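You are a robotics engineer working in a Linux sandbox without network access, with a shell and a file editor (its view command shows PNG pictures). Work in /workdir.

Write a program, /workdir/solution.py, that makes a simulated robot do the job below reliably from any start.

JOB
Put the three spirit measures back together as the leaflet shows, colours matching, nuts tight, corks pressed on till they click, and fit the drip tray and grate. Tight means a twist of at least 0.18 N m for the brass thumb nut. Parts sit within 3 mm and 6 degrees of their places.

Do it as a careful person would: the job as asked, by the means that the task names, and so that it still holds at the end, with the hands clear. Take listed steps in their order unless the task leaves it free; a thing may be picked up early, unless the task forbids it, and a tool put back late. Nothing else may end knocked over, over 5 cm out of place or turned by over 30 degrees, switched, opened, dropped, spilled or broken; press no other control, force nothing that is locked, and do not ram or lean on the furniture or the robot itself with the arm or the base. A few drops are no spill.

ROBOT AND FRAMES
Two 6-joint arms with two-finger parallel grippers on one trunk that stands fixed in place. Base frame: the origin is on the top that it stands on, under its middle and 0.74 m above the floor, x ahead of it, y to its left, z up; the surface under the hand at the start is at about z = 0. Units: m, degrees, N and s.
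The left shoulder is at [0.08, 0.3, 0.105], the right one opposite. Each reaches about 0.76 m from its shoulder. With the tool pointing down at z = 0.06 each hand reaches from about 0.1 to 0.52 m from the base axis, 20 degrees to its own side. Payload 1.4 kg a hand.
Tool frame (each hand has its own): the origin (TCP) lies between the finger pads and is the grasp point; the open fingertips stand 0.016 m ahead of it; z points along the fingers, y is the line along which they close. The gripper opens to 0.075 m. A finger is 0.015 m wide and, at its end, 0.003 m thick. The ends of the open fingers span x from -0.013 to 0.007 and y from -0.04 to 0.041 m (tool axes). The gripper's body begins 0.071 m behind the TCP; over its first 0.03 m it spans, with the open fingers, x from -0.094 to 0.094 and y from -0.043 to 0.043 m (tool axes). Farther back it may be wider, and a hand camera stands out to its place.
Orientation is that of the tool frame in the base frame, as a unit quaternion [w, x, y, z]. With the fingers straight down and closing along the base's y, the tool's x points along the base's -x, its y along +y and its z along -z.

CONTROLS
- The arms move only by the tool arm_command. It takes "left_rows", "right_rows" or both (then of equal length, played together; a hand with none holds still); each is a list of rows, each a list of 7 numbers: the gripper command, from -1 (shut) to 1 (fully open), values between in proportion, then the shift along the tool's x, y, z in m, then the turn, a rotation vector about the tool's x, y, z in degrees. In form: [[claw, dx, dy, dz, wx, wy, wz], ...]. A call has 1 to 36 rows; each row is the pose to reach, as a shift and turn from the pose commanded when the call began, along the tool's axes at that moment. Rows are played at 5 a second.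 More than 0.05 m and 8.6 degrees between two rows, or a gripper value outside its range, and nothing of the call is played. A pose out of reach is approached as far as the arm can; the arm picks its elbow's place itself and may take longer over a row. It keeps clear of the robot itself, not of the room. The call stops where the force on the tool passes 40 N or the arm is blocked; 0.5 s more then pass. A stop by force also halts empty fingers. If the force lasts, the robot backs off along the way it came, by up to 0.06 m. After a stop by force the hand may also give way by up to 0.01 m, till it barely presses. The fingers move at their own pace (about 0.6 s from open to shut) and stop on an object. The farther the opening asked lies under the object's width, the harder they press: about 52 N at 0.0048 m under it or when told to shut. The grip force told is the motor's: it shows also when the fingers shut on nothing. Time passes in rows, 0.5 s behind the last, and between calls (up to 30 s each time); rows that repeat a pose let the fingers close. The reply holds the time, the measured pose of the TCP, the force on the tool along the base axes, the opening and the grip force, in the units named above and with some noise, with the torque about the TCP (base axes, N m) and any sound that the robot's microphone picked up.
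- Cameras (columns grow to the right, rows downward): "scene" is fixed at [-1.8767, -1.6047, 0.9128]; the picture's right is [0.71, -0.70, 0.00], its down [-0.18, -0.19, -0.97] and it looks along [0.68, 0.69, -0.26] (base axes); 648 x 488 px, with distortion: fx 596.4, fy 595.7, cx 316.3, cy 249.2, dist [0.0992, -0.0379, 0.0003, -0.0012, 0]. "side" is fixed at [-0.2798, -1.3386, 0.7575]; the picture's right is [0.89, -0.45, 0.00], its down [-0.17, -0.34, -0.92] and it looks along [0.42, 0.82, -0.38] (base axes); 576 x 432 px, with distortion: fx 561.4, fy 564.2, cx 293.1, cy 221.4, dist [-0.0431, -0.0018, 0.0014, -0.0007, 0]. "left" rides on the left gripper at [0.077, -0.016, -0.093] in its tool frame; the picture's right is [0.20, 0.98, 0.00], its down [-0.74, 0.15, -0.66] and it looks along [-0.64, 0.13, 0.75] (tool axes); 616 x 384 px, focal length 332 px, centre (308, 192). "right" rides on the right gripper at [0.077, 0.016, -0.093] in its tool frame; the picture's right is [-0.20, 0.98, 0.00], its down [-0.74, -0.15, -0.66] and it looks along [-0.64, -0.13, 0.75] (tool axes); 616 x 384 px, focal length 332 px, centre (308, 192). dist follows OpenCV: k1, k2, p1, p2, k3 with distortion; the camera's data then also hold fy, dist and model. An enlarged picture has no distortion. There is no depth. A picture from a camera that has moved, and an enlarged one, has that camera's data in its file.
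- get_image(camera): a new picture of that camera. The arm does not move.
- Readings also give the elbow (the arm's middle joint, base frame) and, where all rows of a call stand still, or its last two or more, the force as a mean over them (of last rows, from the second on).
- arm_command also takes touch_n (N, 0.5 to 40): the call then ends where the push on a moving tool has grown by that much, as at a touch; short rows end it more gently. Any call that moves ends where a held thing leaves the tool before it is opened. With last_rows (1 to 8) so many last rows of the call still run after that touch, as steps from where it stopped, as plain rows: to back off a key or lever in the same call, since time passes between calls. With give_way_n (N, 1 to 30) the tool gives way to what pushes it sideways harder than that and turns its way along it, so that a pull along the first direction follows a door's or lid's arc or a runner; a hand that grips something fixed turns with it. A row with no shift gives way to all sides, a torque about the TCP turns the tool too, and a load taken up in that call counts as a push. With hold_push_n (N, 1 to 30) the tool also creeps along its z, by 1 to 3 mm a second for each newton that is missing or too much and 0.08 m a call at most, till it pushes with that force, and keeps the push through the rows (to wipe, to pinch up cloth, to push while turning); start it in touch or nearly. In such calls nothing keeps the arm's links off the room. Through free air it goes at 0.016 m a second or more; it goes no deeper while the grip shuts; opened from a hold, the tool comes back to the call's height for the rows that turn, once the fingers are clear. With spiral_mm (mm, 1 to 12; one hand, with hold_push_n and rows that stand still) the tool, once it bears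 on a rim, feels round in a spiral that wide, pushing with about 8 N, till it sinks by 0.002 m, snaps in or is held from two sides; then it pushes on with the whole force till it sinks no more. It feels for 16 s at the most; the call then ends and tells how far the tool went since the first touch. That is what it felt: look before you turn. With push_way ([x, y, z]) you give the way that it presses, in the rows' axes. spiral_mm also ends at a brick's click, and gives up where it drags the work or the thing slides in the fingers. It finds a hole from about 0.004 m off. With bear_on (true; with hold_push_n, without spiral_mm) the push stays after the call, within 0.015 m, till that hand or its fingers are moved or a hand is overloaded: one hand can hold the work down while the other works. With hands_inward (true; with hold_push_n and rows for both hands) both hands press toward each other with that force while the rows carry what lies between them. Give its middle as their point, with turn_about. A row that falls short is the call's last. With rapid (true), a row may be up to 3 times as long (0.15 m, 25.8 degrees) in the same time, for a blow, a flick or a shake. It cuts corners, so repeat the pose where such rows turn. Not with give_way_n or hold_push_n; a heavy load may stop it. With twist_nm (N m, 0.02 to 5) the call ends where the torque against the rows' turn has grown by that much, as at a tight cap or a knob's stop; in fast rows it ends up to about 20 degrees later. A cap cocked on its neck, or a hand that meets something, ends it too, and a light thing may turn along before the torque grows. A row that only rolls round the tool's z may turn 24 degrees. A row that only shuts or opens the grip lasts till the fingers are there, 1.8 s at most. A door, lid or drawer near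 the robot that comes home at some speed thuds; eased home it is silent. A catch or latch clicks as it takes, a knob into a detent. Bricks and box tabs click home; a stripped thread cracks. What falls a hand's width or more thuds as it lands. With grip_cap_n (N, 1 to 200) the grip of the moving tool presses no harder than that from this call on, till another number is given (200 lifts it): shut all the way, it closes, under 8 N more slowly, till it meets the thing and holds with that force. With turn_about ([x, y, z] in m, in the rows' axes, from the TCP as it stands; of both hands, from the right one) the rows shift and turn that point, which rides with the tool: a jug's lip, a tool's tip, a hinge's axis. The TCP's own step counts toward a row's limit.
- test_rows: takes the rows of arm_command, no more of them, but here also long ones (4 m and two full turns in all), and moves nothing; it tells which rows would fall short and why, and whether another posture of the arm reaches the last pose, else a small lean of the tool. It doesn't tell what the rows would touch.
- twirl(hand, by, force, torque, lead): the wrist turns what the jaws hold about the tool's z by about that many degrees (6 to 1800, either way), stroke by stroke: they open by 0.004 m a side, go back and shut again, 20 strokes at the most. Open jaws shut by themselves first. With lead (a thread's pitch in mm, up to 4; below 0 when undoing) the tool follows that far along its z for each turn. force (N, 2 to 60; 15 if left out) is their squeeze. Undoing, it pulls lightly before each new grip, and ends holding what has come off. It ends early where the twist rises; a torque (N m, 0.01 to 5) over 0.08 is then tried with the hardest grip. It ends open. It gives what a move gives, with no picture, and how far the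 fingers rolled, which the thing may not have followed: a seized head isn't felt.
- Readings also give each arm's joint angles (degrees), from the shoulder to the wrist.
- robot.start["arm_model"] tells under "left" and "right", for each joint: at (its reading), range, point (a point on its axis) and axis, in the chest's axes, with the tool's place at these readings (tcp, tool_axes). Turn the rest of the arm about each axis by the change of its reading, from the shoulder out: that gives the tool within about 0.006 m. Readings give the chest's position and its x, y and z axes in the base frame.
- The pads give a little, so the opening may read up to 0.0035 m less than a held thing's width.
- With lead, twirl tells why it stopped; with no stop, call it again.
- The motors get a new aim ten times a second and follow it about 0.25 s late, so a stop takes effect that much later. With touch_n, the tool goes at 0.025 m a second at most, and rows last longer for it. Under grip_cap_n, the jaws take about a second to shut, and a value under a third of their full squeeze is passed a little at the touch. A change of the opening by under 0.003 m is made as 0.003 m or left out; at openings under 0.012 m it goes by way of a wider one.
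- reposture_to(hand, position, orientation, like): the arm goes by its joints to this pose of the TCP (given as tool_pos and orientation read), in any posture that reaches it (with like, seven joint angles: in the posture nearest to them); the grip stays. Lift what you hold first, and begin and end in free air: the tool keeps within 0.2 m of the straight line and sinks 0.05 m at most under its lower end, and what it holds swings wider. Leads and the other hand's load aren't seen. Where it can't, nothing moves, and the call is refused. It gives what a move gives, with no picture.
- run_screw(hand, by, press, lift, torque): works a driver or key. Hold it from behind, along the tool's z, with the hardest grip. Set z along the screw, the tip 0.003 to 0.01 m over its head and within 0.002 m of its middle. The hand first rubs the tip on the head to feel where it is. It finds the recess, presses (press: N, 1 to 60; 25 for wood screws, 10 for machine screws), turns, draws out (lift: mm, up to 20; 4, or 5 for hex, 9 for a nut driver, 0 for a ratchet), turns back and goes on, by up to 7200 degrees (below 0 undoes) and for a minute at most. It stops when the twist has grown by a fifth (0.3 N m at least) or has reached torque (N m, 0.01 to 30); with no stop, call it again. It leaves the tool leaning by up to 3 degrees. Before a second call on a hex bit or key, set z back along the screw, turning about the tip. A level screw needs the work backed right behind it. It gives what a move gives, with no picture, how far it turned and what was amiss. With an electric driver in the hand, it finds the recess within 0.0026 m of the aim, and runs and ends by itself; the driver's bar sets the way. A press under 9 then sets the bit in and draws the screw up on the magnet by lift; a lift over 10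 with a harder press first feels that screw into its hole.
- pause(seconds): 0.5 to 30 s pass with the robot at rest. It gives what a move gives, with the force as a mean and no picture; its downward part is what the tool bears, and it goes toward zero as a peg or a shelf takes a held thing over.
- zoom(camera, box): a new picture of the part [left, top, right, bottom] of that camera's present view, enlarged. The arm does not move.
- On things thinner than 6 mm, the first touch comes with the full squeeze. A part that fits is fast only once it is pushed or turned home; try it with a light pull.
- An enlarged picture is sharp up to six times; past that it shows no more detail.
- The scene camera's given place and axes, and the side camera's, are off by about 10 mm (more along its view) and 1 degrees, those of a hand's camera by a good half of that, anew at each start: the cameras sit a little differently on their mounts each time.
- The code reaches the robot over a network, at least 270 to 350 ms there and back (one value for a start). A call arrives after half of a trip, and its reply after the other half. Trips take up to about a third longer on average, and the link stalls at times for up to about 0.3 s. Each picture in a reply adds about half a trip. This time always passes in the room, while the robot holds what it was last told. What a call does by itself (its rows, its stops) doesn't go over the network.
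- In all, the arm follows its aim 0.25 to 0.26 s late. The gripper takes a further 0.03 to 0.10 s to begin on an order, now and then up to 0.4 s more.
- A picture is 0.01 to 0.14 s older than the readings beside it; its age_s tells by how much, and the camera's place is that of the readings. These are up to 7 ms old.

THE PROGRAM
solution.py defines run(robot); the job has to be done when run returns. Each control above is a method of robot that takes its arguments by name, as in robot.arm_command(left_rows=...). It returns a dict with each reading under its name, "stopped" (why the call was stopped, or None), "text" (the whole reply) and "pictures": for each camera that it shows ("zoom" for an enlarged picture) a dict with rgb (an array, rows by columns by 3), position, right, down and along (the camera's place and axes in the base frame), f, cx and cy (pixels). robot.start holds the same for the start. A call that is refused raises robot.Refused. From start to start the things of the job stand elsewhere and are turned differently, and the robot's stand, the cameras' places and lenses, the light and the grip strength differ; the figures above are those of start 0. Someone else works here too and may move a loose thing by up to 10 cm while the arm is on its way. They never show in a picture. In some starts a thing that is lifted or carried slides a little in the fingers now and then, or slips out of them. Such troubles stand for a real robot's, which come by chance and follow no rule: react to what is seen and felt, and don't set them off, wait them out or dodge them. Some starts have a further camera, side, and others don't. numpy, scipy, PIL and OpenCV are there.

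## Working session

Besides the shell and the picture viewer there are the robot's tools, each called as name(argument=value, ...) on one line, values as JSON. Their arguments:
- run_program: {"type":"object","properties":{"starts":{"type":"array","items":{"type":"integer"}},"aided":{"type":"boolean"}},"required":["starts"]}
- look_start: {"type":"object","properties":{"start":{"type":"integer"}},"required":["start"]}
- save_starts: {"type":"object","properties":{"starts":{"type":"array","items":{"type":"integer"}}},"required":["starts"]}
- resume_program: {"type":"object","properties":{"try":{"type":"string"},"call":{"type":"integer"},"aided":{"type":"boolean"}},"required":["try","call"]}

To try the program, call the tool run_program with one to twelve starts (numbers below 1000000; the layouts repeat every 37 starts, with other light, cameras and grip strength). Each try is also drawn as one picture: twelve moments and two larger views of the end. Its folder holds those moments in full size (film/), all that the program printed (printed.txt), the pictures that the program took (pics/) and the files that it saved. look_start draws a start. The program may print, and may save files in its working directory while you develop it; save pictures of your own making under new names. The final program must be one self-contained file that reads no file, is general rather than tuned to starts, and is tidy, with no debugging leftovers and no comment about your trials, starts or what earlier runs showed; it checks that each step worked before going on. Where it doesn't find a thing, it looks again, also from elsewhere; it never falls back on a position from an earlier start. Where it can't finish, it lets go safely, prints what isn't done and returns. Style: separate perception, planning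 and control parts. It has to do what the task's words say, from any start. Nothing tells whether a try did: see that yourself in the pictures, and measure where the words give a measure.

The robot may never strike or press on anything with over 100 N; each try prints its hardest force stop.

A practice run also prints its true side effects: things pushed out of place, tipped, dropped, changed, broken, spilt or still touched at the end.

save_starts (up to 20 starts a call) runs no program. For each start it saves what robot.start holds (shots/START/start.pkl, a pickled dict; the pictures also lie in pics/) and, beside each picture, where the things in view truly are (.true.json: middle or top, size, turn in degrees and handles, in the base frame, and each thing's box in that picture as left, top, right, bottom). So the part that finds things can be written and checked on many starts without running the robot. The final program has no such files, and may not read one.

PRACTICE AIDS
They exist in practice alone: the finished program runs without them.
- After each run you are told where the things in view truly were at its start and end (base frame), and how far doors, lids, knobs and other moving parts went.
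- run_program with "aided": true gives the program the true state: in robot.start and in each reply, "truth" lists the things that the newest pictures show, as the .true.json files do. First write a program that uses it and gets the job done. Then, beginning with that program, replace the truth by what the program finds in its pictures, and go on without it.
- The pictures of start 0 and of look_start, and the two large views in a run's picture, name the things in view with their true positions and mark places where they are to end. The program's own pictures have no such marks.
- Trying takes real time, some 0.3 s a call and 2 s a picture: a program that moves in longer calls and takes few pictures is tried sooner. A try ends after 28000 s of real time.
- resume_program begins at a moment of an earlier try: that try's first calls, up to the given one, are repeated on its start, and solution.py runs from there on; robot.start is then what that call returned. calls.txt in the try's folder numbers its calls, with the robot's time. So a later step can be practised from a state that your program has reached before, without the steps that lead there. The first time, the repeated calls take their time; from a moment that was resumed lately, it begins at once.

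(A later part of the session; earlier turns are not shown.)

```bash
cd /workdir; cat src/arm.py src/coll.py src/log.py
```

```text
# ---------------------------------------------------------------- control: one arm

ROW_TIME, ROW_SHIFT, ROW_TURN = 0.2, 0.044, np.radians(7.8)


class Trouble(Exception):
    """A step that did not go as it should."""


class NotFound(Trouble):
    """A part that is nowhere on the table."""


class Missed(Trouble):
    """A grip that did not get its part."""


def dead_band(hand, q):
    """How far friction holds each joint behind its command."""
    return np.radians([0.22, 0.3, 0.2, 0.25, 0.27, 0.22] + np.abs(gravity_torques(hand, q)) * [0, 0.05, 0.05, 0.12, 0, 0])


def rows_along(hand, corners, pace=1.0):
    """Postures, one for each row, along a joint path; they start and end gently."""
    fine = np.vstack([np.linspace(a, b, 25)[:-1] for a, b in zip(corners, corners[1:])] + [corners[-1]])
    places, axes = arm_frames(hand, fine)
    turns = np.linalg.norm(turn_of(axes[-1][1:] @ axes[-1][:-1].swapaxes(1, 2)), axis=1)
    shifts = np.linalg.norm(np.diff(places[-1], axis=0), axis=1)
    joints = np.abs(np.diff(fine, axis=0)).max(1)
    done = np.r_[0, np.cumsum(np.max([shifts / ROW_SHIFT, turns / ROW_TURN, joints / 0.2], axis=0) / pace + 1e-9)]
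    count = int(done[-1] + 1.4) + 1
    steps = np.minimum(1, np.minimum(0.55 * np.arange(1, count + 1), 0.4 * np.arange(count, 0, -1)))
    return np.array([np.interp(np.cumsum(steps) / steps.sum() * done[-1], done, column) for column in fine.T]).T


def in_short_steps(start, poses):
    """The poses, with more put between those that lie too far apart for one row."""
    rows = []
    for before, pose in zip([start, *poses], poses):
        step = pose.offset_from(before, before.p)
        count = int(max(np.linalg.norm(step[:3]) / ROW_SHIFT, np.linalg.norm(step[3:]) / ROW_TURN) / 1.08) + 1
        rows += [before.toward(pose, (i + 1) / count) for i in range(count)]
    return rows


class Arm:
    """An arm with its gripper and camera. Poses and postures are true ones, unless they are called readings."""

    def __init__(self, robot, hand, calibration):
        self.robot, self.hand, self.calibration = robot, hand, calibration
        self.opening = FULL_OPENING
        self.held = self.taken = None       # the held part in the tool frame: as last seen, and as it was gripped
        self.reply, self.heard = robot.start, ''
        self.commanded = self.read_pose()
        self.lens = robot.start['pictures'][hand]
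        self.table_tint = table_tint(self.lens['rgb'])

    def read_pose(self):
        w, x, y, z = self.reply[self.hand + '_orientation']
        return Pose(self.reply[self.hand + '_tool_pos'], Rotation.from_quat([x, y, z, w]).as_matrix())

    @property
    def reading(self):
        """The joint readings, refined by the tool's place, which is read more finely."""
        yaw, shoulder, _, elbow, pitch, swing, roll = np.radians(self.reply[self.hand + '_joint angles'])
        side = side_of(self.hand)
        q = np.array([side * yaw, shoulder, elbow - np.pi / 2, pitch, side * (np.pi / 2 - swing), side * roll])
        return q + np.linalg.pinv(jacobian(self.hand, q)[:3], 0.05) @ (self.read_pose().p - forward(self.hand, q).p)

    @property
    def posture(self):
        return self.reading + self.calibration.stray(self.hand, self.reading)

    @property
    def pose(self):
        return forward(self.hand, self.posture)

    @property
    def parked(self):
        return travel(self.posture, mirrored(self.hand, PARKED)) < 0.03

    @property
    def eye(self):
        return self.calibration.camera(self.hand, self.reading).p

    @property
    def gap(self):
        return self.reply[self.hand + '_finger_gap']

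    @property
    def force(self):
        return np.array(self.reply[self.hand + '_contact_force'])

    @property
    def twist(self):
        """The torque against a clockwise turn, seen from above."""
        return self.reply[self.hand + '_wrist_torque'][2]

    @property
    def carried(self):
        """The held part where it is now."""
        return Part(self.held.kind, self.pose @ self.held.pose)

    @property
    def balls(self):
        load = self.held and np.insert(self.held.pose @ self.held.kind.cells, 3, self.held.kind.cell_radius, axis=1)
        return hand_balls(self.hand, max(self.gap, self.opening), load)

    def reading_for(self, posture):
        return np.clip(posture - self.calibration.stray(self.hand, posture), JOINT_LOW, JOINT_HIGH)

    def posture_for(self, pose):
        posture = inverse(self.hand, pose.p, pose.R)
        if joint_room(posture) < -1:
            raise Trouble('the pose is out of reach')
        return posture

    def call(self, name, **arguments):
        before = self.reading
        try:
            self.reply = getattr(self.robot, name)(**arguments)
        except self.robot.Refused as refusal:
            raise Trouble(f'a call was refused: {refusal}') from refusal
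        self.heard += str(self.reply.get('heard', ''))
        self.calibration.moved(self.hand, travel(before, self.reading))

    def fix_command(self):
        """Makes the commanded pose a known one. Only for free air."""
        self.commanded = self.read_pose()
        self.call('reposture_to', hand=self.hand, position=self.reply[self.hand + '_tool_pos'],
                  orientation=self.reply[self.hand + '_orientation'], like=self.reply[self.hand + '_joint angles'])

    def play(self, poses, **options):
        """Commands the poses, given as readings, row by row. Tells whether a touch or twist that was asked for ended it."""
        poses = in_short_steps(self.commanded, poses)
        for first in range(0, len(poses), 36):
            leaning = 'leant on' in self.reply['text']
            batch = [self.commanded.inv() @ pose for pose in poses[first:first + 36]]
            rows = [[2 * self.opening / FULL_OPENING - 1, *pose.p, *np.degrees(turn_of(pose.R))] for pose in batch]
            self.call('arm_command', **{self.hand + '_rows': np.array(rows).tolist()}, **options)
            why = self.reply['stopped'] or ('out of reach' if 'out of reach' in self.reply['text'] else None)
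            self.commanded = self.read_pose() if why else poses[first + len(batch) - 1]
            if why and 'left the tool' not in why and options.keys() & {'touch_n', 'twist_nm'}:
                return True
            if why:
                raise Trouble(f'the {self.hand} arm was held up: {why}')
            if 'leant on' in self.reply['text'] and not leaning:
                raise Trouble(f'the {self.hand} arm touched something')
        return False

    def follow(self, corners, pace=1.0):
        """Moves by the joints from the present command through the postures."""
        start = inverse(self.hand, self.commanded.p, self.commanded.R)
        start = start if joint_room(start) > -1 else self.reading
        corners = np.array([start] + [self.reading_for(q) for q in corners])
        self.play([forward(self.hand, q) for q in rows_along(self.hand, corners, pace)])

    def go(self, posture, obstacles, opening=None):
        """Moves round the obstacles to the posture, where the fingers are to have that opening."""
        wanted = self.opening if opening is None else opening
        if wanted < self.opening - 0.002:
            self.set_opening(wanted)
        path = plan_path(self.hand, self.posture, posture, obstacles, self.balls)
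        if path is None:
            raise Trouble(f'the {self.hand} arm has no free way')
        self.follow(path[1:])
        if wanted > self.opening + 0.002:
            self.set_opening(wanted)

    def trace(self, poses, pushes=(), **options):
        """Passes through the poses, one a row, with each joint commanded ahead by its friction.

        For each pose there may be a push: a force, and the point of the tool at which it is to act."""
        postures = np.array([self.reading] + [self.reading_for(self.posture_for(pose)) for pose in poses])
        lead, commands = np.nan_to_num(inverse(self.hand, self.commanded.p, self.commanded.R) - postures[0]), []
        for before, q, push in itertools.zip_longest(postures[:-1], postures[1:], pushes):
            band = dead_band(self.hand, q)
            lead = np.clip(lead + 4 * (q - before), -band, band)
            ahead = lead + (yielding(self.hand, q, *push) if push else 0)
            commands.append(forward(self.hand, np.clip(q + ahead, JOINT_LOW, JOINT_HIGH)))
        return self.play(commands, **options)

    def slide(self, goal, speed=0.06, **options):
        """Moves the tool in a straight line."""
        start = self.pose
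        way = goal.offset_from(start, start.p)
        count = int(max(np.linalg.norm(way[:3]) / (speed * ROW_TIME), np.linalg.norm(way[3:]) / 0.08)) + 1
        shares = np.arange(1, count + 1) / count
        return self.trace([start.toward(goal, share) for share in np.r_[shares[:-1], 1 - 0.25 / count, 1]], **options)

    def settle(self, goal, tolerance=0.0007, tries=5):
        """Nudges the command until the tool, or what it holds, rests at the goal or meets something; height counts half."""
        force, lever = self.force, 0.12 if self.held and not self.held.kind.round else 0.03
        for _ in range(tries):
            pivot = self.carried.pose.p if self.held else self.pose.p
            miss = goal.offset_from(self.pose, pivot)
            if np.linalg.norm(miss * (1, 1, 0.5, lever, lever, lever)) < tolerance or np.linalg.norm(self.force - force) > 12:
                break
            self.play([self.commanded.nudged(0.85 * miss, pivot + self.commanded.p - self.pose.p)])

    def relax(self):
        """Stops pressing on whatever the tool touches."""
        self.play([self.read_pose().raised(0.0004)])

    def set_opening(self, opening, **options):
        self.opening = float(np.clip(opening, 0, FULL_OPENING))
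        self.play([self.commanded], **options)

    def picture(self, point=None, span=0.06):
        """A new picture; with a point, an enlarged one that shows 'span' metres from top to bottom around it."""
        if point is None:
            data = self.robot.get_image(camera=self.hand)['pictures'][self.hand]
        else:
            lens = self.lens
            size = np.array(lens['rgb'].shape[1::-1])
            local = self.calibration.camera(self.hand, self.reading).inv() @ point
            half = size / 2 * np.clip(span * lens['f'] / local[2] / size[1], 1 / 6, 1)
            middle = np.clip((lens['cx'], lens['cy']) + lens['f'] * local[:2] / local[2], half, size - half)
            box = np.r_[middle - half, middle + half].round().astype(int).tolist()
            data = self.robot.zoom(camera=self.hand, box=box)['pictures']['zoom']
        return self.framed(data)

    def framed(self, data):
        """The picture with its camera's true pose, and with the hand marked as hiding what lies behind it."""
        picture = Picture(data, self.calibration.mounts[self.hand])
        picture.hand, picture.reading, picture.tint = self.hand, self.reading, tint_of(picture.rgb) - self.table_tint
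        for hull in FINGER_HULLS:
            for side in (1, -1):
                picture.block((hull + (0, self.gap / 2, 0)) * (1, side, 1), 0.0005)
        picture.block(PALM_HULL)
        picture.camera = self.calibration.camera(self.hand, self.reading)
        return picture


# ---------------------------------------------------------------- planning: room and paths

FINGER_BALLS = np.array([       # x, distance outside the pad, z, radius (tool axes)
    [-0.003, 0.0015, 0.012, 0.004], [-0.005, 0.002, 0.005, 0.005], [-0.012, 0.002, -0.002, 0.005],
    [-0.003, 0.002, -0.003, 0.005], [-0.006, 0.004, -0.013, 0.007], [-0.020, 0.004, -0.015, 0.007],
    [-0.007, 0.008, -0.029, 0.010], [-0.028, 0.008, -0.031, 0.010], [-0.008, 0.011, -0.047, 0.013],
    [-0.032, 0.011, -0.047, 0.013], [-0.052, 0.011, -0.049, 0.013], [-0.009, 0.012, -0.066, 0.015],
    [-0.034, 0.012, -0.066, 0.015], [-0.058, 0.012, -0.066, 0.015], [-0.080, 0.012, -0.070, 0.015]])
BODY_BALLS = np.array(
    [[x, y, -0.086, 0.017] for x in (-0.011, -0.034, -0.057, -0.079) for y in (-0.026, 0.0, 0.026)]
    + [[-0.044, 0.0, z, 0.032] for z in (-0.115, -0.14, -0.166)])
CAMERA_BALLS = np.array([[0.0, 0.003, -0.122, 0.008], [0.02, 0.007, -0.117, 0.008], [0.04, 0.011, -0.112, 0.008],
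                         [0.06, 0.014, -0.107, 0.008], [0.085, 0.018, -0.103, 0.022]])
TRUNK_POSTS = [(0.0, 0.0, 0.049, 0.042), (0.0, 0.0, 0.041, 0.1)]
TRUNK_BALLS = np.array([[-0.37 * z, 0.0, 0.1 + z, 0.026] for z in np.arange(0, 0.45, 0.025)] + [[-0.13, 0.0, 0.63, 0.1]])
ARM_RADIUS = 0.044          # of the base column and the upper arm, as the hand has to respect them
FOLD_LIMIT = np.radians(80)     # of the elbow's angle and 0.45 of the wrist's pitch together


def hand_balls(hand, gap, load=None):
    """Balls (x, y, z, radius) in the tool frame that cover the hand and what it holds."""
    finger = FINGER_BALLS + (0, gap / 2, 0, 0)
    balls = [finger, finger * (1, -1, 1, 1), BODY_BALLS, CAMERA_BALLS * (1, side_of(hand), 1, 1)]
    return np.vstack(balls if load is None else balls + [load])


def arm_balls(hand, q, balls):
    """Centres (n, m, 3) and radii (m) of the hand's balls and of those that cover the arm, for postures (n, 6)."""
    (shoulder, elbow, wrist, swing, tcp), axes = arm_frames(hand, q)
    crook = elbow + axes[2] @ (0.04, 0, 0.06)
    links = [(shoulder + (elbow - shoulder) * t, 0.04) for t in (0.4, 0.6, 0.8, 1.0)]
    links += [(crook + (wrist - crook) * t, 0.036) for t in (0.0, 0.25, 0.5, 0.75, 1.0)]
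    links += [((wrist + swing) / 2, 0.038)] + [(swing + axes[3] @ (0, 0, z), 0.036) for z in (0.035, 0.069)]
    centres = np.concatenate([tcp[:, None] + balls[:, :3] @ axes[4].swapaxes(1, 2),
                              np.stack([centre for centre, _ in links], axis=1)], axis=1)
    return centres, np.r_[balls[:, 3], [radius for _, radius in links]]


def own_clearance(hand, q, centres, radii):
    """The least gap between the hand's balls and the arm's own base column and upper arm."""
    places, axes = arm_frames(hand, q)
    along, rel = axes[1][:, None, :, 2], centres - places[0][:, None]
    upper = np.linalg.norm(rel - along * (rel * along).sum(-1, keepdims=True).clip(0, UPPER_ARM[2]), axis=-1)
    rel = centres - ARM_BASE[hand]
    column = np.linalg.norm(rel - UP * rel[..., 2:].clip(None, 0), axis=-1)
    return np.minimum((np.minimum(upper, column) - radii).min(1) - ARM_RADIUS, 0.23 * (FOLD_LIMIT - q[:, 2] - 0.45 * q[:, 3]))


class Obstacles:
    """The room and the upright cylinders, boxes and balls that an arm has to keep clear of."""

    def __init__(self, room=None):
        self.room, self.posts, self.boxes, self.balls = room, list(TRUNK_POSTS), [], TRUNK_BALLS

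    def add_post(self, x, y, radius, top):
        self.posts.append((x, y, radius, top))

    def add_box(self, pose, low, high):
        self.boxes.append((pose, np.add(low, high) / 2, np.subtract(high, low) / 2))

    def distance(self, points):
        """From each point (..., 3) to the nearest obstacle."""
        shape, points = points.shape[:-1], points.reshape(-1, 3).astype(np.float32)
        x, y, radius, top = np.array(self.posts, np.float32).T
        out, up = np.hypot(points[:, :1] - x, points[:, 1:2] - y) - radius, points[:, 2:] - top
        nearest = (np.hypot(out.clip(0), up.clip(0)) + np.maximum(out, up).clip(None, 0)).min(1)
        for pose, middle, half in self.boxes:
            out = np.abs((points - pose.p) @ pose.R - middle) - half
            nearest = np.minimum(nearest, np.linalg.norm(out.clip(0), axis=1) + out.max(1).clip(None, 0))
        centres, radii = self.balls[:, :3].astype(np.float32), self.balls[:, 3].astype(np.float32)
        squared = (points ** 2).sum(1)[:, None] - 2 * points @ centres.T + (centres ** 2).sum(1)
        nearest = np.minimum(nearest, (np.sqrt(squared.clip(0)) - radii).min(1))
        if self.room:
            nearest = np.minimum(nearest, self.room.distance(points))
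        return nearest.reshape(shape)

    def in_view(self, point, eyes, start):
        """How far the lines of sight from the eyes pass the obstacles by, until they are 'start' from the point."""
        shares = np.linspace(start / np.linalg.norm(eyes - point, axis=1), 0.9, 14, axis=1)
        return self.distance(point + (eyes - point)[:, None] * shares[..., None]).min(1)

    def clearance(self, hand, q, balls, table_margin=0.0):
        """The least gap between the arm and the obstacles or the table, for postures (n, 6).

        Near the fingertips the table counts as table_margin farther away, so that they may go down to it."""
        q = np.atleast_2d(q)
        valid = joint_room(q) > 0
        gaps = np.full(len(q), -1.0)
        if valid.any():
            centres, radii = arm_balls(hand, q[valid], balls)
            near_tips = np.r_[balls[:, 2] > -0.035, np.zeros(len(radii) - len(balls), bool)]
            above_table = centres[..., 2] + table_margin * near_tips
            gaps[valid] = np.minimum((np.minimum(self.distance(centres), above_table) - radii).min(1),
                                     own_clearance(hand, q[valid], centres[:, :len(balls)], balls[:, 3]))
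        return gaps


JOINT_LEVER = np.array([0.45, 0.45, 0.35, 0.3, 0.3, 0.25])     # rough travel of the hand (m) per radian


def travel(a, b):
    return np.linalg.norm((np.asarray(b) - a) * JOINT_LEVER, axis=-1)


def plan_path(hand, start, goal, obstacles, balls, margin=0.025):
    """Corners of a joint path from start to goal. Close to its ends it may be as tight as they are."""
    ends = np.clip([start, goal], JOINT_LOW + 1e-3, JOINT_HIGH - 1e-3)
    allowed = np.minimum(obstacles.clearance(hand, ends, balls), margin) - 0.002

    def is_free(a, b):
        q = np.linspace(a, b, int(travel(a, b) / 0.012) + 2)
        need = np.minimum(margin, np.minimum(allowed[0] + 0.15 * travel(ends[0], q), allowed[1] + 0.15 * travel(ends[1], q)))
        return (obstacles.clearance(hand, q, balls) >= need).all()

    def shortened(path):
        kept = [0]
        while kept[-1] < len(path) - 1:
            kept.append(next(j for j in range(len(path) - 1, kept[-1], -1)
                             if j == kept[-1] + 1 or is_free(path[kept[-1]], path[j])))
        return [path[i] for i in kept]

    if is_free(*ends):
        return list(ends)
    random = np.random.default_rng(0)
    middle = ends.mean(0)
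    lifts = [np.radians([0, -s, -e, 0, 0, 0]) for s, e in ((12, 0), (12, 12), (30, 0), (25, 20), (45, 5))]
    routes = [[middle + lift] for lift in lifts] + [[ends[0] + a, ends[1] + b] for a in lifts for b in lifts]
    routes += [[end + lift] for end in ends for lift in lifts]
    for route in sorted(([ends[0], *via, ends[1]] for via in routes), key=lambda r: travel(r[:-1], r[1:]).sum()):
        if all(is_free(a, b) for a, b in zip(route, route[1:])):
            return shortened(route)
    trees = [[[ends[0]]], [[ends[1]]]]
    for attempt in range(1200):
        grown, other = trees[attempt % 2], trees[1 - attempt % 2]
        aim = ends[0] + random.uniform(-0.2, 1.2) * (ends[1] - ends[0]) + random.normal(size=6) * 0.5
        branch = min(grown, key=lambda b: travel(b[-1], aim))
        tip = branch[-1] + (aim - branch[-1]) * min(1, 0.12 / travel(branch[-1], aim))
        if is_free(branch[-1], tip):
            grown.append(branch + [tip])
            link = min(other, key=lambda b: travel(b[-1], tip))
            if is_free(tip, link[-1]):
                path = grown[-1] + link[::-1]
                return shortened(path[::-1] if attempt % 2 else path)
    return None


# ---- development only
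import pickle, time, traceback
np.set_printoptions(precision=4,suppress=True,linewidth=170)
class Logged:
    def __init__(s,r): s.r=r; s.start=r.start; s.Refused=r.Refused; s.log=[]; s.tag=None; s.truth=r.start.get('truth'); s.base=0; s.room=0; s.t=0; s.f=open('notes.txt','w',buffering=1); s.brief=[]
    def save(s): pickle.dump(dict(start={k:v for k,v in s.start.items() if k!='pictures'},log=s.log,base=s.base),open('log.pkl','wb'))
    def __getattr__(s,name):
        def call(**k):
            try: o=getattr(s.r,name)(**k)
            except s.Refused as e:
                note('REFUSED',name,e); s.log.append(dict(name=name,args=k,tag=s.tag,refused=str(e))); s.save(); raise
            s.log.append(dict(name=name,args=k,tag=s.tag,out={a:b for a,b in o.items() if a!='pictures'},pics={a:{c:d for c,d in b.items() if c!='rgb'} for a,b in o.get('pictures',{}).items()}))
            s.t=o.get('time_s',s.t)
            if o.get('pictures'): s.truth=o.get('truth')
            ex=[l for l in o['text'].split('\n') if not l.startswith(('left_','right_','chest','time','taken','stops so far')) and 'allow a turn' not in l and l.strip()]
            if ex and not o.get('pictures'): note('  #',' | '.join(ex)[:200])
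            if len(s.log)%100==0: s.save()
            return o
        return call
ROBOT=[None]
def note(*a):
    r=ROBOT[0]
    print('%4d'%(len(r.log)+r.base),*[np.round(x,1 if np.abs(x).max()>1.01 else 3) if isinstance(x,np.ndarray) else x for x in a],file=r.f)
    if a[0]=='TROUBLE': r.brief.append('%d %s'%(len(r.log)+r.base,str(a[1])[:70]))
def truth_of(arm):
    t=[t for t in arm.reply.get('truth',[]) if arm.held.kind.name in t['name']]
    return t and '%s y%.0f t%d %s'%(t[0]['centre'],t[0]['yaw'],t[0]['tilt'],t[0]['foot_top_z'])
class _P(pickle.Pickler):
    def persistent_id(s,o):
        if isinstance(o,Kind): return ('kind',o.name)
        if isinstance(o,Logged): return ('robot',0)
        if o is _Fitter: return ('class','_Fitter')
        if isinstance(o,type) and globals().get(o.__name__) is o and o.__name__!='Rotation': return ('class',o.__name__)
        if isinstance(o,Picture): return ('pic',0)
        if isinstance(o,Room): return ('room',0) if s.skip else None
class _U(pickle.Unpickler):
    def persistent_load(s,k):
        if k[0]=='kind': return [x for x in NEEDED if x.name==k[1]][0]
        if k[0]=='room': return _U(open(s.folder+'/room.pkl','rb')).load()
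        return ROBOT[0] if k[0]=='robot' else globals()[k[1]] if k[0]=='class' else None
def keep(worker,name):
    r=ROBOT[0];n=len(r.log)+r.base;note('== state',name,'t=%d'%r.t,'cpu=%d'%time.process_time())
    if name=='survey': note('   loose',*['%s%s%.2f'%(p.kind.name,p.middle[:2].round(2),p.trust) for p in worker.scene.loose])
    if r.room is not worker.scene.room.field:
        r.room=worker.scene.room.field;p=_P(open('room.pkl','wb'));p.skip=False;p.dump(worker.scene.room)
    p=_P(open(f'state_{n}.pkl','wb'));p.skip=True;p.dump(worker)
    if STOP_AFTER and name==STOP_AFTER: raise Trouble('asked to stop')
def restore(folder,n):
    u=_U(open(f'/workdir/runs/{folder}/state_{n}.pkl','rb'));u.folder='/workdir/runs/'+folder;w=u.load();ROBOT[0].base=n
    if type(w) is not _Fitter: w.__class__=_Fitter
    return w
_framed=Arm.framed
def _f(a,data):
    p=_framed(a,data);r=ROBOT[0];c=a.calibration
    r.log[-1]['view']=dict(hand=a.hand,cam=(p.camera.p,p.camera.R),mount=(c.mounts[a.hand].p,c.mounts[a.hand].R),state=c.state.copy(),cov=c.covariance.astype('f4'),tint=a.table_tint,held=a.held and (a.held.kind.name,a.held.pose.p,a.held.pose.R),blocked=cv2.imencode('.png',p.blocked)[1],reading=a.reading,gap=a.gap)
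    return p
Arm.framed=_f
_run,_Fitter=run,Fitter
def run(robot):
    global Fitter
    r=ROBOT[0]=Logged(robot)
    if RESUME: w=restore(*RESUME);Fitter=lambda robot:w
    try: _run(r)
    except Exception: traceback.print_exc(file=r.f);print(traceback.format_exc()[-500:])
    finally: r.save();print('t=%d calls=%d'%(r.t,len(r.log)),'; '.join(r.brief)[-600:])
```

```bash
cd /workdir; cat src/plan.py; cat tmp/rp.py | head -40
```

```text
# ---------------------------------------------------------------- planning: grasps, strokes and views

PARKED = (-40, -35, 5, 84, 0, 0)
FINGER_ROOM, RELEASE_ROOM, STAND_OFF, LIFT = 0.016, 0.012, 0.055, 0.05
MOST_STRAIN, RELAY_COST = 12, 2.5
STROKE_STEP = np.radians(2.5)
STIFFNESS = np.array([80, 80, 80, 10, 10, 10.0])        # of the joints (N m per radian)
NESTLING = np.array([       # forward and to the near end: shift and tipping (shares), force (N); force down; where it acts
    [-1.0, -1.0, 1.0, 1.0, 0.0, 0.0, 0.0, 1.0],
    [-1.0, -1.0, 1.0, 1.0, 0.0, 0.0, 2.0, 1.0],
    [-1.0, 0.4, 1.0, 1.0, 0.0, 3.5, 2.0, 1.0],
    [-1.0, 0.4, 1.0, 0.0, 0.0, 3.5, 3.0, 0.0],
    [-1.0, 0.0, 1.0, 0.0, 0.0, 0.0, 3.0, 0.0],
    [0.3, 0.0, 1.0, 0.0, 7.0, 0.0, 3.0, 0.6],
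    [0.3, 0.0, 0.8, 0.0, 7.0, 0.0, 3.0, -0.1],
    [0.3, 0.0, 0.0, 0.0, 7.0, 0.0, 5.0, 0.6],
    [0.3, 0.0, 0.0, 0.0, 7.0, 0.0, 5.0, -0.1],
    [0.0, 0.0, 0.0, 0.0, 0.0, 0.0, 5.0, 0.0],
    [0.0, 0.0, 0.0, 0.0, 0.0, 0.0, 0.0, 0.0]])


def obstacles_in(scene, hand, without=None, bare=None, beside=None):
    """All that is in an arm's way, but for one loose part and for what is at one place.

    The other arm counts as parked, unless it is given."""
    obstacles, station, other = Obstacles(scene.room), scene.station, other_than(hand)
    posture, balls = (beside.posture, beside.balls) if beside else (mirrored(other, PARKED), hand_balls(other, FULL_OPENING))
    centres, radii = arm_balls(other, posture[None], balls[(balls[:, 3] > 0.02) | (np.arange(len(balls)) % 3 == 0)])
    obstacles.balls = np.vstack([obstacles.balls, np.c_[centres[0], radii + 0.02]])
    obstacles.add_post(*ARM_BASE[other][:2], 0.05, 0.15)
    if scene.room is None:
        return obstacles
    obstacles.add_box(station, np.subtract(PLATE_LOW, (0, 0, 0.01)), (*PLATE_HIGH[:2], PLATE_HIGH[2] if bare == 'front' else RIB_TOP))
    obstacles.add_box(station, (*BEAM_LOW[:2], 0), BEAM_HIGH)
    for colour, y in ROD_Y.items():
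        obstacles.add_box(station, (-0.052, y - 0.004, 0.046), (0, y + 0.004, 0.066))
        obstacles.add_post(*(station @ (0, y, 0))[:2], 0.004 * (colour != bare), ROD_TOP[colour])
        obstacles.add_post(*(station @ (0, y, 0))[:2], SEAT_RADIUS * (colour != bare), SEAT_TOP)
    fitted = [Part(kind, scene.goal(kind, place)) for kind, place in scene.fitted if place != bare]
    for part in fitted + [part for part in scene.loose if part is not without]:
        kind = part.kind
        if kind.round and part.upright:
            obstacles.add_post(*part.middle[:2], kind.half_size[0], part.middle[2] + kind.height / 2)
        else:
            obstacles.add_box(part.pose, (*-kind.half_size, 0), (*kind.half_size, kind.height))
    return obstacles


def backed(tool, distance):
    return tool @ Pose((0, 0, -distance))


def strain(hand, stages, obstacles, openings):
    """For arrays of tool poses, one array for each stage of a move: how cramped the move is (inf if impossible)."""
    postures = [inverse(hand, stage.p, stage.R) for stage in stages]
    room = np.min([np.fmin(joint_room(q), np.degrees(q[..., 2]) + 72) for q in postures], axis=0)
    level = np.abs(stages[0].R[..., 2, 1]) < 0.1
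    gap = np.where((room > 0) & level, 1.0, 0.0)
    for opening, q in itertools.product(np.unique(openings), postures):
        live = (gap > 0) & (openings == opening)
        if live.any():
            gap[live] = np.minimum(gap[live], obstacles.clearance(hand, q[live], hand_balls(hand, opening), 0.02))
    return np.where(gap > 0, (0.008 / gap.clip(1e-4)) ** 2 + (7 / room.clip(0.1)) ** 2, np.inf)


def tools_for(kind, pose, grasps):
    """The tool poses for all of a part's symmetries (rows) and the grasps (columns)."""
    return (pose @ kind.symmetries)[:, None] @ grasps


def table_strain(hand, kind, pose, grasps, obstacles):
    """For taking a part from where it lies or setting it down there."""
    tools = tools_for(kind, pose, grasps)
    cost = strain(hand, [tools, backed(tools, STAND_OFF), tools.raised(LIFT)], obstacles, kind.width_in(grasps) + FINGER_ROOM)
    lowest = np.minimum(*((tools @ Pose(corner)).p[..., 2] for corner in FINGER_TIP)) - (pose @ kind.hull)[:, 2].min()
    return np.where(lowest > 0.0005, cost, np.inf)


def rims_of(kind, place):
    """The heights over its place at which a part can catch on the way down, each with the height it goes on to."""
    foot = goal_of(kind, place).p[2]
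    if not kind.round:
        wall = TRAY.height - TRAY_FLOOR
        return [(RIB_TOP - foot, 0.0)] if kind is TRAY else [(wall, wall - GRATE_LEGS), (wall - GRATE_LEGS, 0.0)]
    top, seat = ROD_TOP[place] - foot, SEAT_TOP - foot
    if kind in TUBES.values():
        return [(seat + FLOAT.height, seat + 0.007), (seat, 0.0)]
    if kind in HEADS.values():
        return [(top, SPIGOT + 0.007), (SPIGOT, 0.0)]
    return [{RING: (seat, 0.002), FLOAT: (top, 0.003), NUT: (top, NUT_REST), CORK: (top, 0.001)}[kind]]


def way_in(hand, kind, place, station):
    """The poses on a part's way to its place. A ring goes over its rod aslant, a long part in under the spouts."""
    goal = station @ goal_of(kind, place)
    if not kind.round:
        before, over = (-0.015, 0.014) if kind is TRAY else (-0.011, 0.021)
        return [goal @ Pose(offset) for offset in ((before, 0, 0.07), (before, 0, over), (0, 0, over), (0, 0, 0))]
    top = ROD_TOP[place] - goal.p[2]
    if kind is RING:
        aslant = turn_by(0.42 * unit(np.cross(goal.p - ARM_BASE[hand], UP)))
        return [Pose(goal.p + (top + 0.02) * UP, aslant @ goal.R), goal.raised(top - 0.05), goal.raised(0.005)]
    return [goal.raised(top + 0.014), goal.raised(max(0.0, top - 0.06) if kind is FLOAT else 0.0)]


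def fitting_strain(hand, kind, place, grasps, station, obstacles):
    """For bringing a part to its place and leaving it there."""
    stages = [tools_for(kind, pose, grasps) for pose in way_in(hand, kind, place, station)[::-1]]
    leverage = 0 if kind.round else 5 * ((np.abs((grasps @ Pose(PADS)).p[:, 1]) - 0.075).clip(0) / 0.034) ** 2
    return leverage + strain(hand, stages + [backed(stages[0], 0.04)], obstacles, kind.width + (0.01 if kind.round else 0.006))


def lean_of(grasps):
    return np.arctan2(-grasps.R[..., 2, 0], -grasps.R[..., 2, 2])


def dislike(kind):
    """For each grasp, how far its lean is from the one that serves that kind best."""
    best, weight = {RING: (-25, 2), CORK: (75, 1), TRAY: (0, 1), GRATE: (0, 1)}.get(kind, (25, 1))
    return 0.6 * weight ** 2 * (1 - np.exp(-(wrap(lean_of(kind.grasps) - np.radians(best)) / (0.4 * weight)) ** 2))


def staleness(tools, tried):
    """For an array of tool poses, a cost for being like those that have been tried."""
    return sum(1.5 * np.exp(-(np.linalg.norm(tools.p - tool.p, axis=-1) / 0.04) ** 2 - (3 - (tools.R * tool.R).sum((-2, -1))) / 0.15)
               for tool in tried)


class Move:
    """One pick: the hand, the tool in the part's frame, and where the part is set down if not in its place."""

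    def __init__(self, cost, hand, grasp, relay=None):
        self.cost, self.hand, self.grasp, self.relay = cost, hand, grasp, relay


def best_move(hand, kind, taking, leaving, relay=None, extra=0.0):
    total = sum(np.where(cost < MOST_STRAIN, cost, np.inf).min(0) for cost in (taking, leaving)) + dislike(kind)
    grasp = total.argmin()
    return Move(total[grasp] + extra, hand, kind.symmetries[taking[:, grasp].argmin()] @ kind.grasps[grasp], relay)


def free_poses(scene, kind, obstacles, rests, count=8):
    """Ways to lay a part between the arms, where there is bare table with room round it."""
    points = np.mgrid[0.12:0.52:0.02, -0.34:0.35:0.02, 0.02:0.03].reshape(3, -1).T
    ground = scene.room.ground
    room = obstacles.distance(points * (1, 1, 0.3)).clip(None, 0.08) - kind.half_size.min()
    merit = room - 0.12 * np.linalg.norm((points[:, :2] - (0.3, 0)) * (0.6, 1), axis=1)
    merit[(room < 0.02) | ~ndimage.binary_closing(ground.bare, disc(3))[ground.cells(points)]] = -np.inf
    ways = ways_to_rest(kind) if kind.round else [(kind.rests[0], yaw) for yaw in np.arange(6) * np.pi / 6]
    poses = []
    for _ in range(count):
        if np.isfinite(merit.max()):
            spot = points[merit.argmax()]
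            poses += [resting(rest, spot, yaw) for rest, yaw in ways if any(rest is wanted for wanted in rests)]
            merit[np.linalg.norm(points - spot, axis=1) < 0.06] = -np.inf
    return [pose for pose in poses if obstacles.distance(pose @ kind.hull + 0.005 * UP).min() > 0.012]


def plan_move(scene, part, place, tried):
    """The best next pick toward fitting a part, or None. Either end of a toppled part may do as its top."""
    ends = [Pose()] + [part.kind.turned_over] * (part.kind.reversible and not part.upright)
    moves = [(best_pick(scene, part, part.pose @ end, place, tried), end) for end in ends]
    move, end = min(moves, key=lambda pair: pair[0].cost)
    part.pose = part.pose @ end
    return move if np.isfinite(move.cost) else None


def best_pick(scene, part, pose, place, tried):
    """For a part in that pose: straight to its place, or to where it can be taken anew."""
    kind, grasps, loose = part.kind, part.kind.grasps, part in scene.loose
    bare = place if not loose else 'front' if scene.on_station(part.middle) else None
    table = {hand: obstacles_in(scene, hand, part, bare) for hand in HANDS}
    lying = pose.raised(0.003 if scene.on_station(part.middle) else -(pose @ kind.hull)[:, 2].min())
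    taking = {hand: table_strain(hand, kind, lying, grasps, table[hand]) + staleness(tools_for(kind, lying, grasps), tried[hand])
              for hand in HANDS}
    fitting = {hand: fitting_strain(hand, kind, place, grasps, scene.station, obstacles_in(scene, hand, part, place))
               for hand in HANDS}
    moves = [best_move(hand, kind, taking[hand], fitting[hand]) for hand in HANDS]
    able = [hand for hand in HANDS if taking[hand].min() < MOST_STRAIN]
    if loose and able and min(move.cost for move in moves) > RELAY_COST + 1:
        rests = kind.rests[:1] if kind is not CORK and pose.R[2, 2] > 0.7 else kind.rests
        for relay in free_poses(scene, kind, table[able[0]], rests):
            there = {hand: table_strain(hand, kind, relay, grasps, table[hand]) for hand in HANDS}
            onward = min(best_move(hand, kind, there[hand], fitting[hand]).cost for hand in HANDS)
            onward = min(onward, 30 + 10 * np.linalg.norm(relay.p - scene.station.p))
            moves += [best_move(hand, kind, taking[hand], there[hand], relay, onward + RELAY_COST) for hand in able]
    return min(moves, key=lambda move: move.cost)


def plan_nestling(scene, kind, place, level, spare):
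    """A function that gives, for a stage of NESTLING, the tool's pose and the force with the point where it acts.

    The part is tipped onto its front corner nearer to the fingers; the force acts on what is lowest."""
    goal = scene.goal(kind, place)
    end = np.sign((goal.inv() @ level.p)[1])
    axes, corner = goal.R * (-1, end, -1), np.array([-1, end, 0]) * (*kind.half_size, 0)

    def stage(values, height):
        shift, tipped, force, along = np.split(values, (2, 4, 7))
        turn = goal.R @ (-0.035 * end * tipped[1], -0.11 * tipped[0], 0)
        tool = level.nudged(np.r_[axes @ (*shift * spare, -height), turn], goal @ corner)
        return tool, axes @ force, level.inv() @ (goal @ (corner * (tipped[0], along[0], 0)))
    return stage


def plan_tipping(scene, part):
    """For a long part that stands on its edge: a hand, and the poses in which its shut fingertips push it back on its foot."""
    options, up = [], unit(part.pose.R[:, 2] * (1, 1, 0))
    for hand, along in itertools.product(HANDS, (0, 0.025, -0.025)):
        turn, lean = np.radians(np.mgrid[-180:180:15, -30:46:15].reshape(2, -1))
        edge = (part.middle + along * part.length) * (1, 1, 0) + (2 * part.kind.half_size[0] - 0.013) * UP
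        tools = Pose(np.tile(edge, (len(lean), 1)), tool_axes(turn, lean)) @ Pose(-FINGER_TIP.mean(0))
        stages = [tools.shifted(out * up + high * UP) for out, high in ((0.03, 0.06), (0.03, 0), (-0.028, 0), (-0.028, 0.04))]
        obstacles = obstacles_in(scene, hand, part)
        cost = strain(hand, stages, obstacles, 0.0) + strain(hand, stages[:1], obstacles, FULL_OPENING) + lean ** 2 + (tools.R[:, :, 0] @ up) ** 2
        options.append((cost.min(), hand, [stage[cost.argmin()] for stage in stages]))
    cost, hand, tools = min(options, key=lambda option: option[0])
    return (hand, tools) if np.isfinite(cost) else (None, None)


def plan_laying(hand, held, poses, obstacles):
    """The tool's pose that lays the held part in the handiest of these poses, or None."""
    kind, grasp = held.kind, Pose.stack([held.pose.inv()])
    options = []
    for pose in poses:
        tools = tools_for(kind, pose, grasp)[:, 0]
        cost = strain(hand, [tools, backed(tools, 0.045), tools.raised(LIFT)], obstacles, kind.width_in(grasp) + RELEASE_ROOM)
        options.append((cost.min(), tools[cost.argmin()]))
    cost, tool = min(options, key=lambda option: option[0], default=(np.inf, None))
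    return tool if np.isfinite(cost) else None


def plan_stroke(scene, place):
    """The hand that can turn a nut farthest at one go, and its tool's poses on the way, in the nut's frame."""
    goal, options = scene.goal(NUT, place), []
    for hand, lean in itertools.product(HANDS, np.radians([35, 40, 45, 50])):
        turns = heading_of(goal.R.T @ (goal.p - ARM_BASE[hand])) + STROKE_STEP * np.arange(44, -45, -1)
        grasps = Pose(np.zeros((len(turns), 3)), about(2, turns)) @ grasp_at((0, 0, 0), 0, lean, 0)
        stages = [(goal @ grasps).raised(height) for height in (0.003, 0.012)]
        runs, count = ndimage.label(strain(hand, stages, obstacles_in(scene, hand, bare=place), NUT.width + RELEASE_ROOM) < 2)
        options += [(np.sum(runs == run) - 5 * lean, hand, grasps[runs == run]) for run in range(1, count + 1)]
    return max(options, key=lambda option: option[0], default=(0, None, []))[1:]


def clear_view_in(scene, place, hand, stroke):
    """The step of a stroke, near its middle, from which no other measure hides the nut."""
    goal = scene.goal(NUT, place)
    eyes = (goal @ stroke @ nominal_mount(hand)).p
    free = obstacles_in(scene, hand, bare=place).in_view(goal @ NUT.middle, eyes, 0.04).clip(None, 0.025)
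    return int(np.argmax(free - 0.0001 * np.abs(np.arange(len(stroke)) - len(stroke) // 2)))


def yielding(hand, q, force, point=FINGER_TIP[0]):
    """How far each joint has to be commanded ahead for that point of the tool to push with that force."""
    return jacobian(hand, q).T @ np.r_[force, np.cross(forward(hand, q).R @ point, force)] / STIFFNESS


def plan_press(scene, place):
    """The hand that presses a cork home best, and its tool's pose with the fingertips at the cork's foot."""
    goal, options = scene.goal(CORK, place), []
    for hand in HANDS:
        turn, lean = np.radians(np.mgrid[-60:61:10, 10:61:2.5].reshape(2, -1))
        tools = Pose(np.tile(goal.p, (len(lean), 1)), tool_axes(heading_of(goal.p - ARM_BASE[hand]) + turn, lean))
        tools = tools @ Pose(-FINGER_TIP[0])
        stages = [tools.raised(CORK.height + height) for height in (-0.004, 0.025)]
        cost = strain(hand, stages, obstacles_in(scene, hand, bare=place), 0.004)
        for i in np.flatnonzero(cost < MOST_STRAIN):
            q = inverse(hand, stages[0].p[i], tools.R[i])
            ahead = yielding(hand, q, -25 * UP)
            options.append((cost[i] + 6 * np.abs(ahead).max() + max(0, -joint_room(q + ahead)) / 2, hand, goal.inv() @ tools[i]))
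    return min(options, key=lambda option: option[0], default=(0, None, None))[1:]


def plan_retreat(hand, tool, obstacles, balls, distance):
    """The tool's pose that far back or up, whichever leaves the arm more room on the way, or None."""
    options = []
    for upward in (0, 0.5, 1):
        way = unit(upward * UP - (1 - upward) * tool.R[:, 2]) * distance
        q = inverse(hand, tool.p + way * np.linspace(0.25, 1, 4)[:, None], tool.R)
        if (joint_room(q) > 0).all():
            options.append((obstacles.clearance(hand, q, balls, 0.02).clip(None, 0.006).mean() - 0.001 * upward, tool.shifted(way)))
    return max(options, key=lambda option: option[0], default=(0, None))[1]


def view_posture(hand, point, start, obstacles, distance=0.27, elevation=60, azimuth=None, across=np.zeros(3),
                 length=np.zeros(3), seed=0):
    """A posture from which the camera has the point in free view, just clear of the fingertips, and its cost.

    It prefers to look from the given azimuth and across the given direction, with 'length' level in the picture."""
    random, count, mount = np.random.default_rng(seed), 5000, nominal_mount(hand)
    around = random.uniform(-np.pi, np.pi, count) if azimuth is None else azimuth + random.normal(size=count) * 0.25
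    up = np.radians(elevation + 12 * random.normal(size=count)).clip(0.3, 1.5)
    scale = np.exp(0.15 * random.normal(size=count))
    eyes = point + (distance * scale)[:, None] * np.c_[np.cos(around) * np.cos(up), np.sin(around) * np.cos(up), np.sin(up)]
    R = (about(2, around) @ about(1, -np.pi / 2 - up) @ about(2, random.uniform(-np.pi, np.pi, count))
         @ turn_between(unit([0, -0.18, 1]), UP) @ mount.R.T)
    q = inverse(hand, eyes - R @ mount.p, R)
    cost = ((up - np.radians(elevation)) / 0.3) ** 2 + (np.log(scale) / 0.2) ** 2 + 2 * travel(start, q)
    cost += 8 * (unit(eyes - point) @ across) ** 2 + 40 * (R @ mount.R[:, 1] @ length) ** 2
    if azimuth is not None:
        cost += (wrap(around - azimuth) / 0.3) ** 2
    possible, order = np.flatnonzero((joint_room(q) > 5) & (q[:, 2] > -1.1)), []
    for batch in np.array_split(possible[np.argsort(cost[possible])], 1 + len(possible) // 100):
        if len(order) < 60:
            order += list(batch[obstacles.clearance(hand, q[batch], hand_balls(hand, FULL_OPENING)) > 0.035])
    if not order:
        return None, np.inf
    cost = cost[order] + 6 * (1 - obstacles.in_view(point, eyes[order], 0.06) / 0.025).clip(0, 1.5)
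    return q[order[cost.argmin()]], cost.min()
"replay helpers: pic(run,n) -> Picture with camera; scene_at(run,n)"
from sc import *
import functools
@functools.lru_cache(None)
def LOG(run): return load2('/workdir/runs/'+run)
def pic(run,n):
    e=LOG(run)[n-1];v=e['view'];p=Picture(picdata(e),Pose(*v['cam']));p.hand=v['hand'];p.reading=v['reading'];p.tint=tint_of(p.rgb)-v['tint'];p.blocked=cv2.imdecode(v['blocked'],0);p.gap=v['gap']
    p.tool=p.camera@Pose(*v['mount']).inv();p.held=v['held'] and Part(KN[v['held'][0]],Pose(*v['held'][1:]))
    S=p.scene=Scene();S.calibration.state=v['state'].copy();S.calibration.covariance=v['cov'].copy();S.calibration.mounts[p.hand]=Pose(*v['mount'])
    return p
class U(pickle.Unpickler):
    def persistent_load(s,k):
        if k[0]=='kind': return KN[k[1]]
        if k[0]=='room': u=U(open(s.folder+'/room.pkl','rb'));return u.load()
        return globals()[k[1].lstrip('_')] if k[0]=='class' else None
def state(run,n):
    u=U(open(f'/workdir/runs/{run}/state_{n}.pkl','rb'));u.folder='/workdir/runs/'+run;return u.load()
```

```bash
cd /workdir; grep -v "station " runs/033_start48/notes.txt | sed -n 1,200p | awk '$1>=100' | cut -c1-260 | head -60; echo; sed -n 145,165p runs/033_start48/calls.txt | cut -c1-200
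```

```text
 103 check ring red [0.3 1.1 1.8] [-0.2 -0.3  1.1] 0.76
 103 == state ring red t=213 cpu=48
 107 inspect ring -> ring [0.124 0.022 0.005] [0. 0. 1.] 0.72
 107 move ring right cost 2.9 lean -10.0 None
 111 take ring right [-3.4  0.2 -3.6] 0.8
 116 gripped 0.0424 7.2 [-0.1 -0.9  1.5]
 118   held ring [ 1.8 -0.3  0.2] [-0.1 -2.  -0.2] 0.75 312 gap 0.0424
 118 bring 1.8
 120   held ring [-0.095  0.011  0.111] [-0.115  0.844 -0.089] 0.79 314 gap 0.0424
 124   held ring [ 0.055 -0.013 -0.118] [-0.007  0.24  -0.008] 0.68 316 gap 0.0424
 131 enter 16.4 [-0.035  0.247  0.124] [-0.141  0.029  0.011]
 132   down 4.5 at 3.6 [-0.417  0.368] [-0.5  1.5  5.2]
 133   down 2.0 at 3.4 [-0.518  0.462] [-1.5  0.7  6. ]
 134   held ring [-0.2  0.2  3.2] [-0.103 -0.964 -0.044] 0.63 312 gap 0.0421
 135 seated [0.4 0.5 1.1] [0.199 0.271 0.475]
 139 check ring green [0.4 0.5 1.1] [0.207 0.305 0.508] 0.7
 139 == state ring green t=272 cpu=51
 143 inspect ring -> ring [0.082 0.17  0.004] [0. 0. 1.] 0.75
 143 move ring right cost 3.16 lean -30.0 None
 146 take ring right [ 2.3 -1.3 -3.2] 0.82
 152 gripped 0.0424 6.7 [ 0.1 -0.5  1.6]
 153   # right hand out of reach, approached as far as the arm can: row 1 (row 1: the arm would meet the robot's body; short by 0.018 m and 1.0 degrees)
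 153 TROUBLE the right arm was held up: out of reach
 154   # right hand out of reach, approached as far as the arm can: row 1 (row 1: the arm would meet the robot's body; short by 0.022 m and 3.0 degrees)
 154 TROUBLE the right arm was held up: out of reach
 155   # right hand out of reach, approached as far as the arm can: row 1 (row 1: the arm would meet the robot's body; short by 0.024 m and 3.0 degrees)
 155 TROUBLE the right arm was held up: out of reach
 156   # right hand out of reach, approached as far as the arm can: row 1 (row 1: the arm would meet the robot's body; short by 0.025 m and 3.0 degrees)
 156 TROUBLE the right arm was held up: out of reach
 157   # right hand out of reach, approached as far as the arm can: row 1 (row 1: the arm would meet the robot's body; short by 0.022 m and 3.0 degrees)
 157 TROUBLE the right arm was held up: out of reach
 158   # right hand out of reach, approached as far as the arm can: row 1 (row 1: the arm would meet the robot's body; short by 0.023 m and 3.0 degrees)
 158 TROUBLE the right arm was held up: out of reach
 159   # right hand out of reach, approached as far as the arm can: row 1 (row 1: the arm would meet the robot's body; short by 0.022 m and 3.0 degrees)
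 159 TROUBLE the right arm was held up: out of reach
 160   # right hand out of reach, approached as far as the arm can: row 1 (row 1: the arm would meet the robot's body; short by 0.022 m and 3.0 degrees)
 160 TROUBLE the right arm was held up: out of reach
 161   # right hand out of reach, approached as far as the arm can: row 1 (row 1: the arm would meet the robot's body; short by 0.024 m and 3.0 degrees)
 161 TROUBLE the right arm was held up: out of reach
 162   # right hand out of reach, approached as far as the arm can: row 1 (row 1: the arm would meet the robot's body; short by 0.023 m and 3.0 degrees)
 162 TROUBLE the right arm was held up: out of reach
 163   # right hand out of reach, approached as far as the arm can: row 1 (row 1: the arm would meet the robot's body; short by 0.023 m and 3.0 degrees)
 164   # stopped in row 4 (right hand): the force on the tool changed by as much as was asked; the commanded pose now lies on the row's line, as far along as the tool got

145 287.7 s arm_command
146 288.1 s zoom
147 289.9 s arm_command
148 291.6 s arm_command
149 292.7 s arm_command
150 293.9 s arm_command
151 295.0 s arm_command
152 297.9 s arm_command
153 299.0 s arm_command
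154 300.2 s arm_command
155 301.4 s arm_command
156 302.5 s arm_command
157 303.7 s arm_command
158 304.8 s arm_command
159 305.9 s arm_command
160 307.1 s arm_command
161 308.2 s arm_command
162 309.4 s arm_command
163 310.5 s arm_command
164 312.5 s arm_command
165 313.6 s arm_command
```

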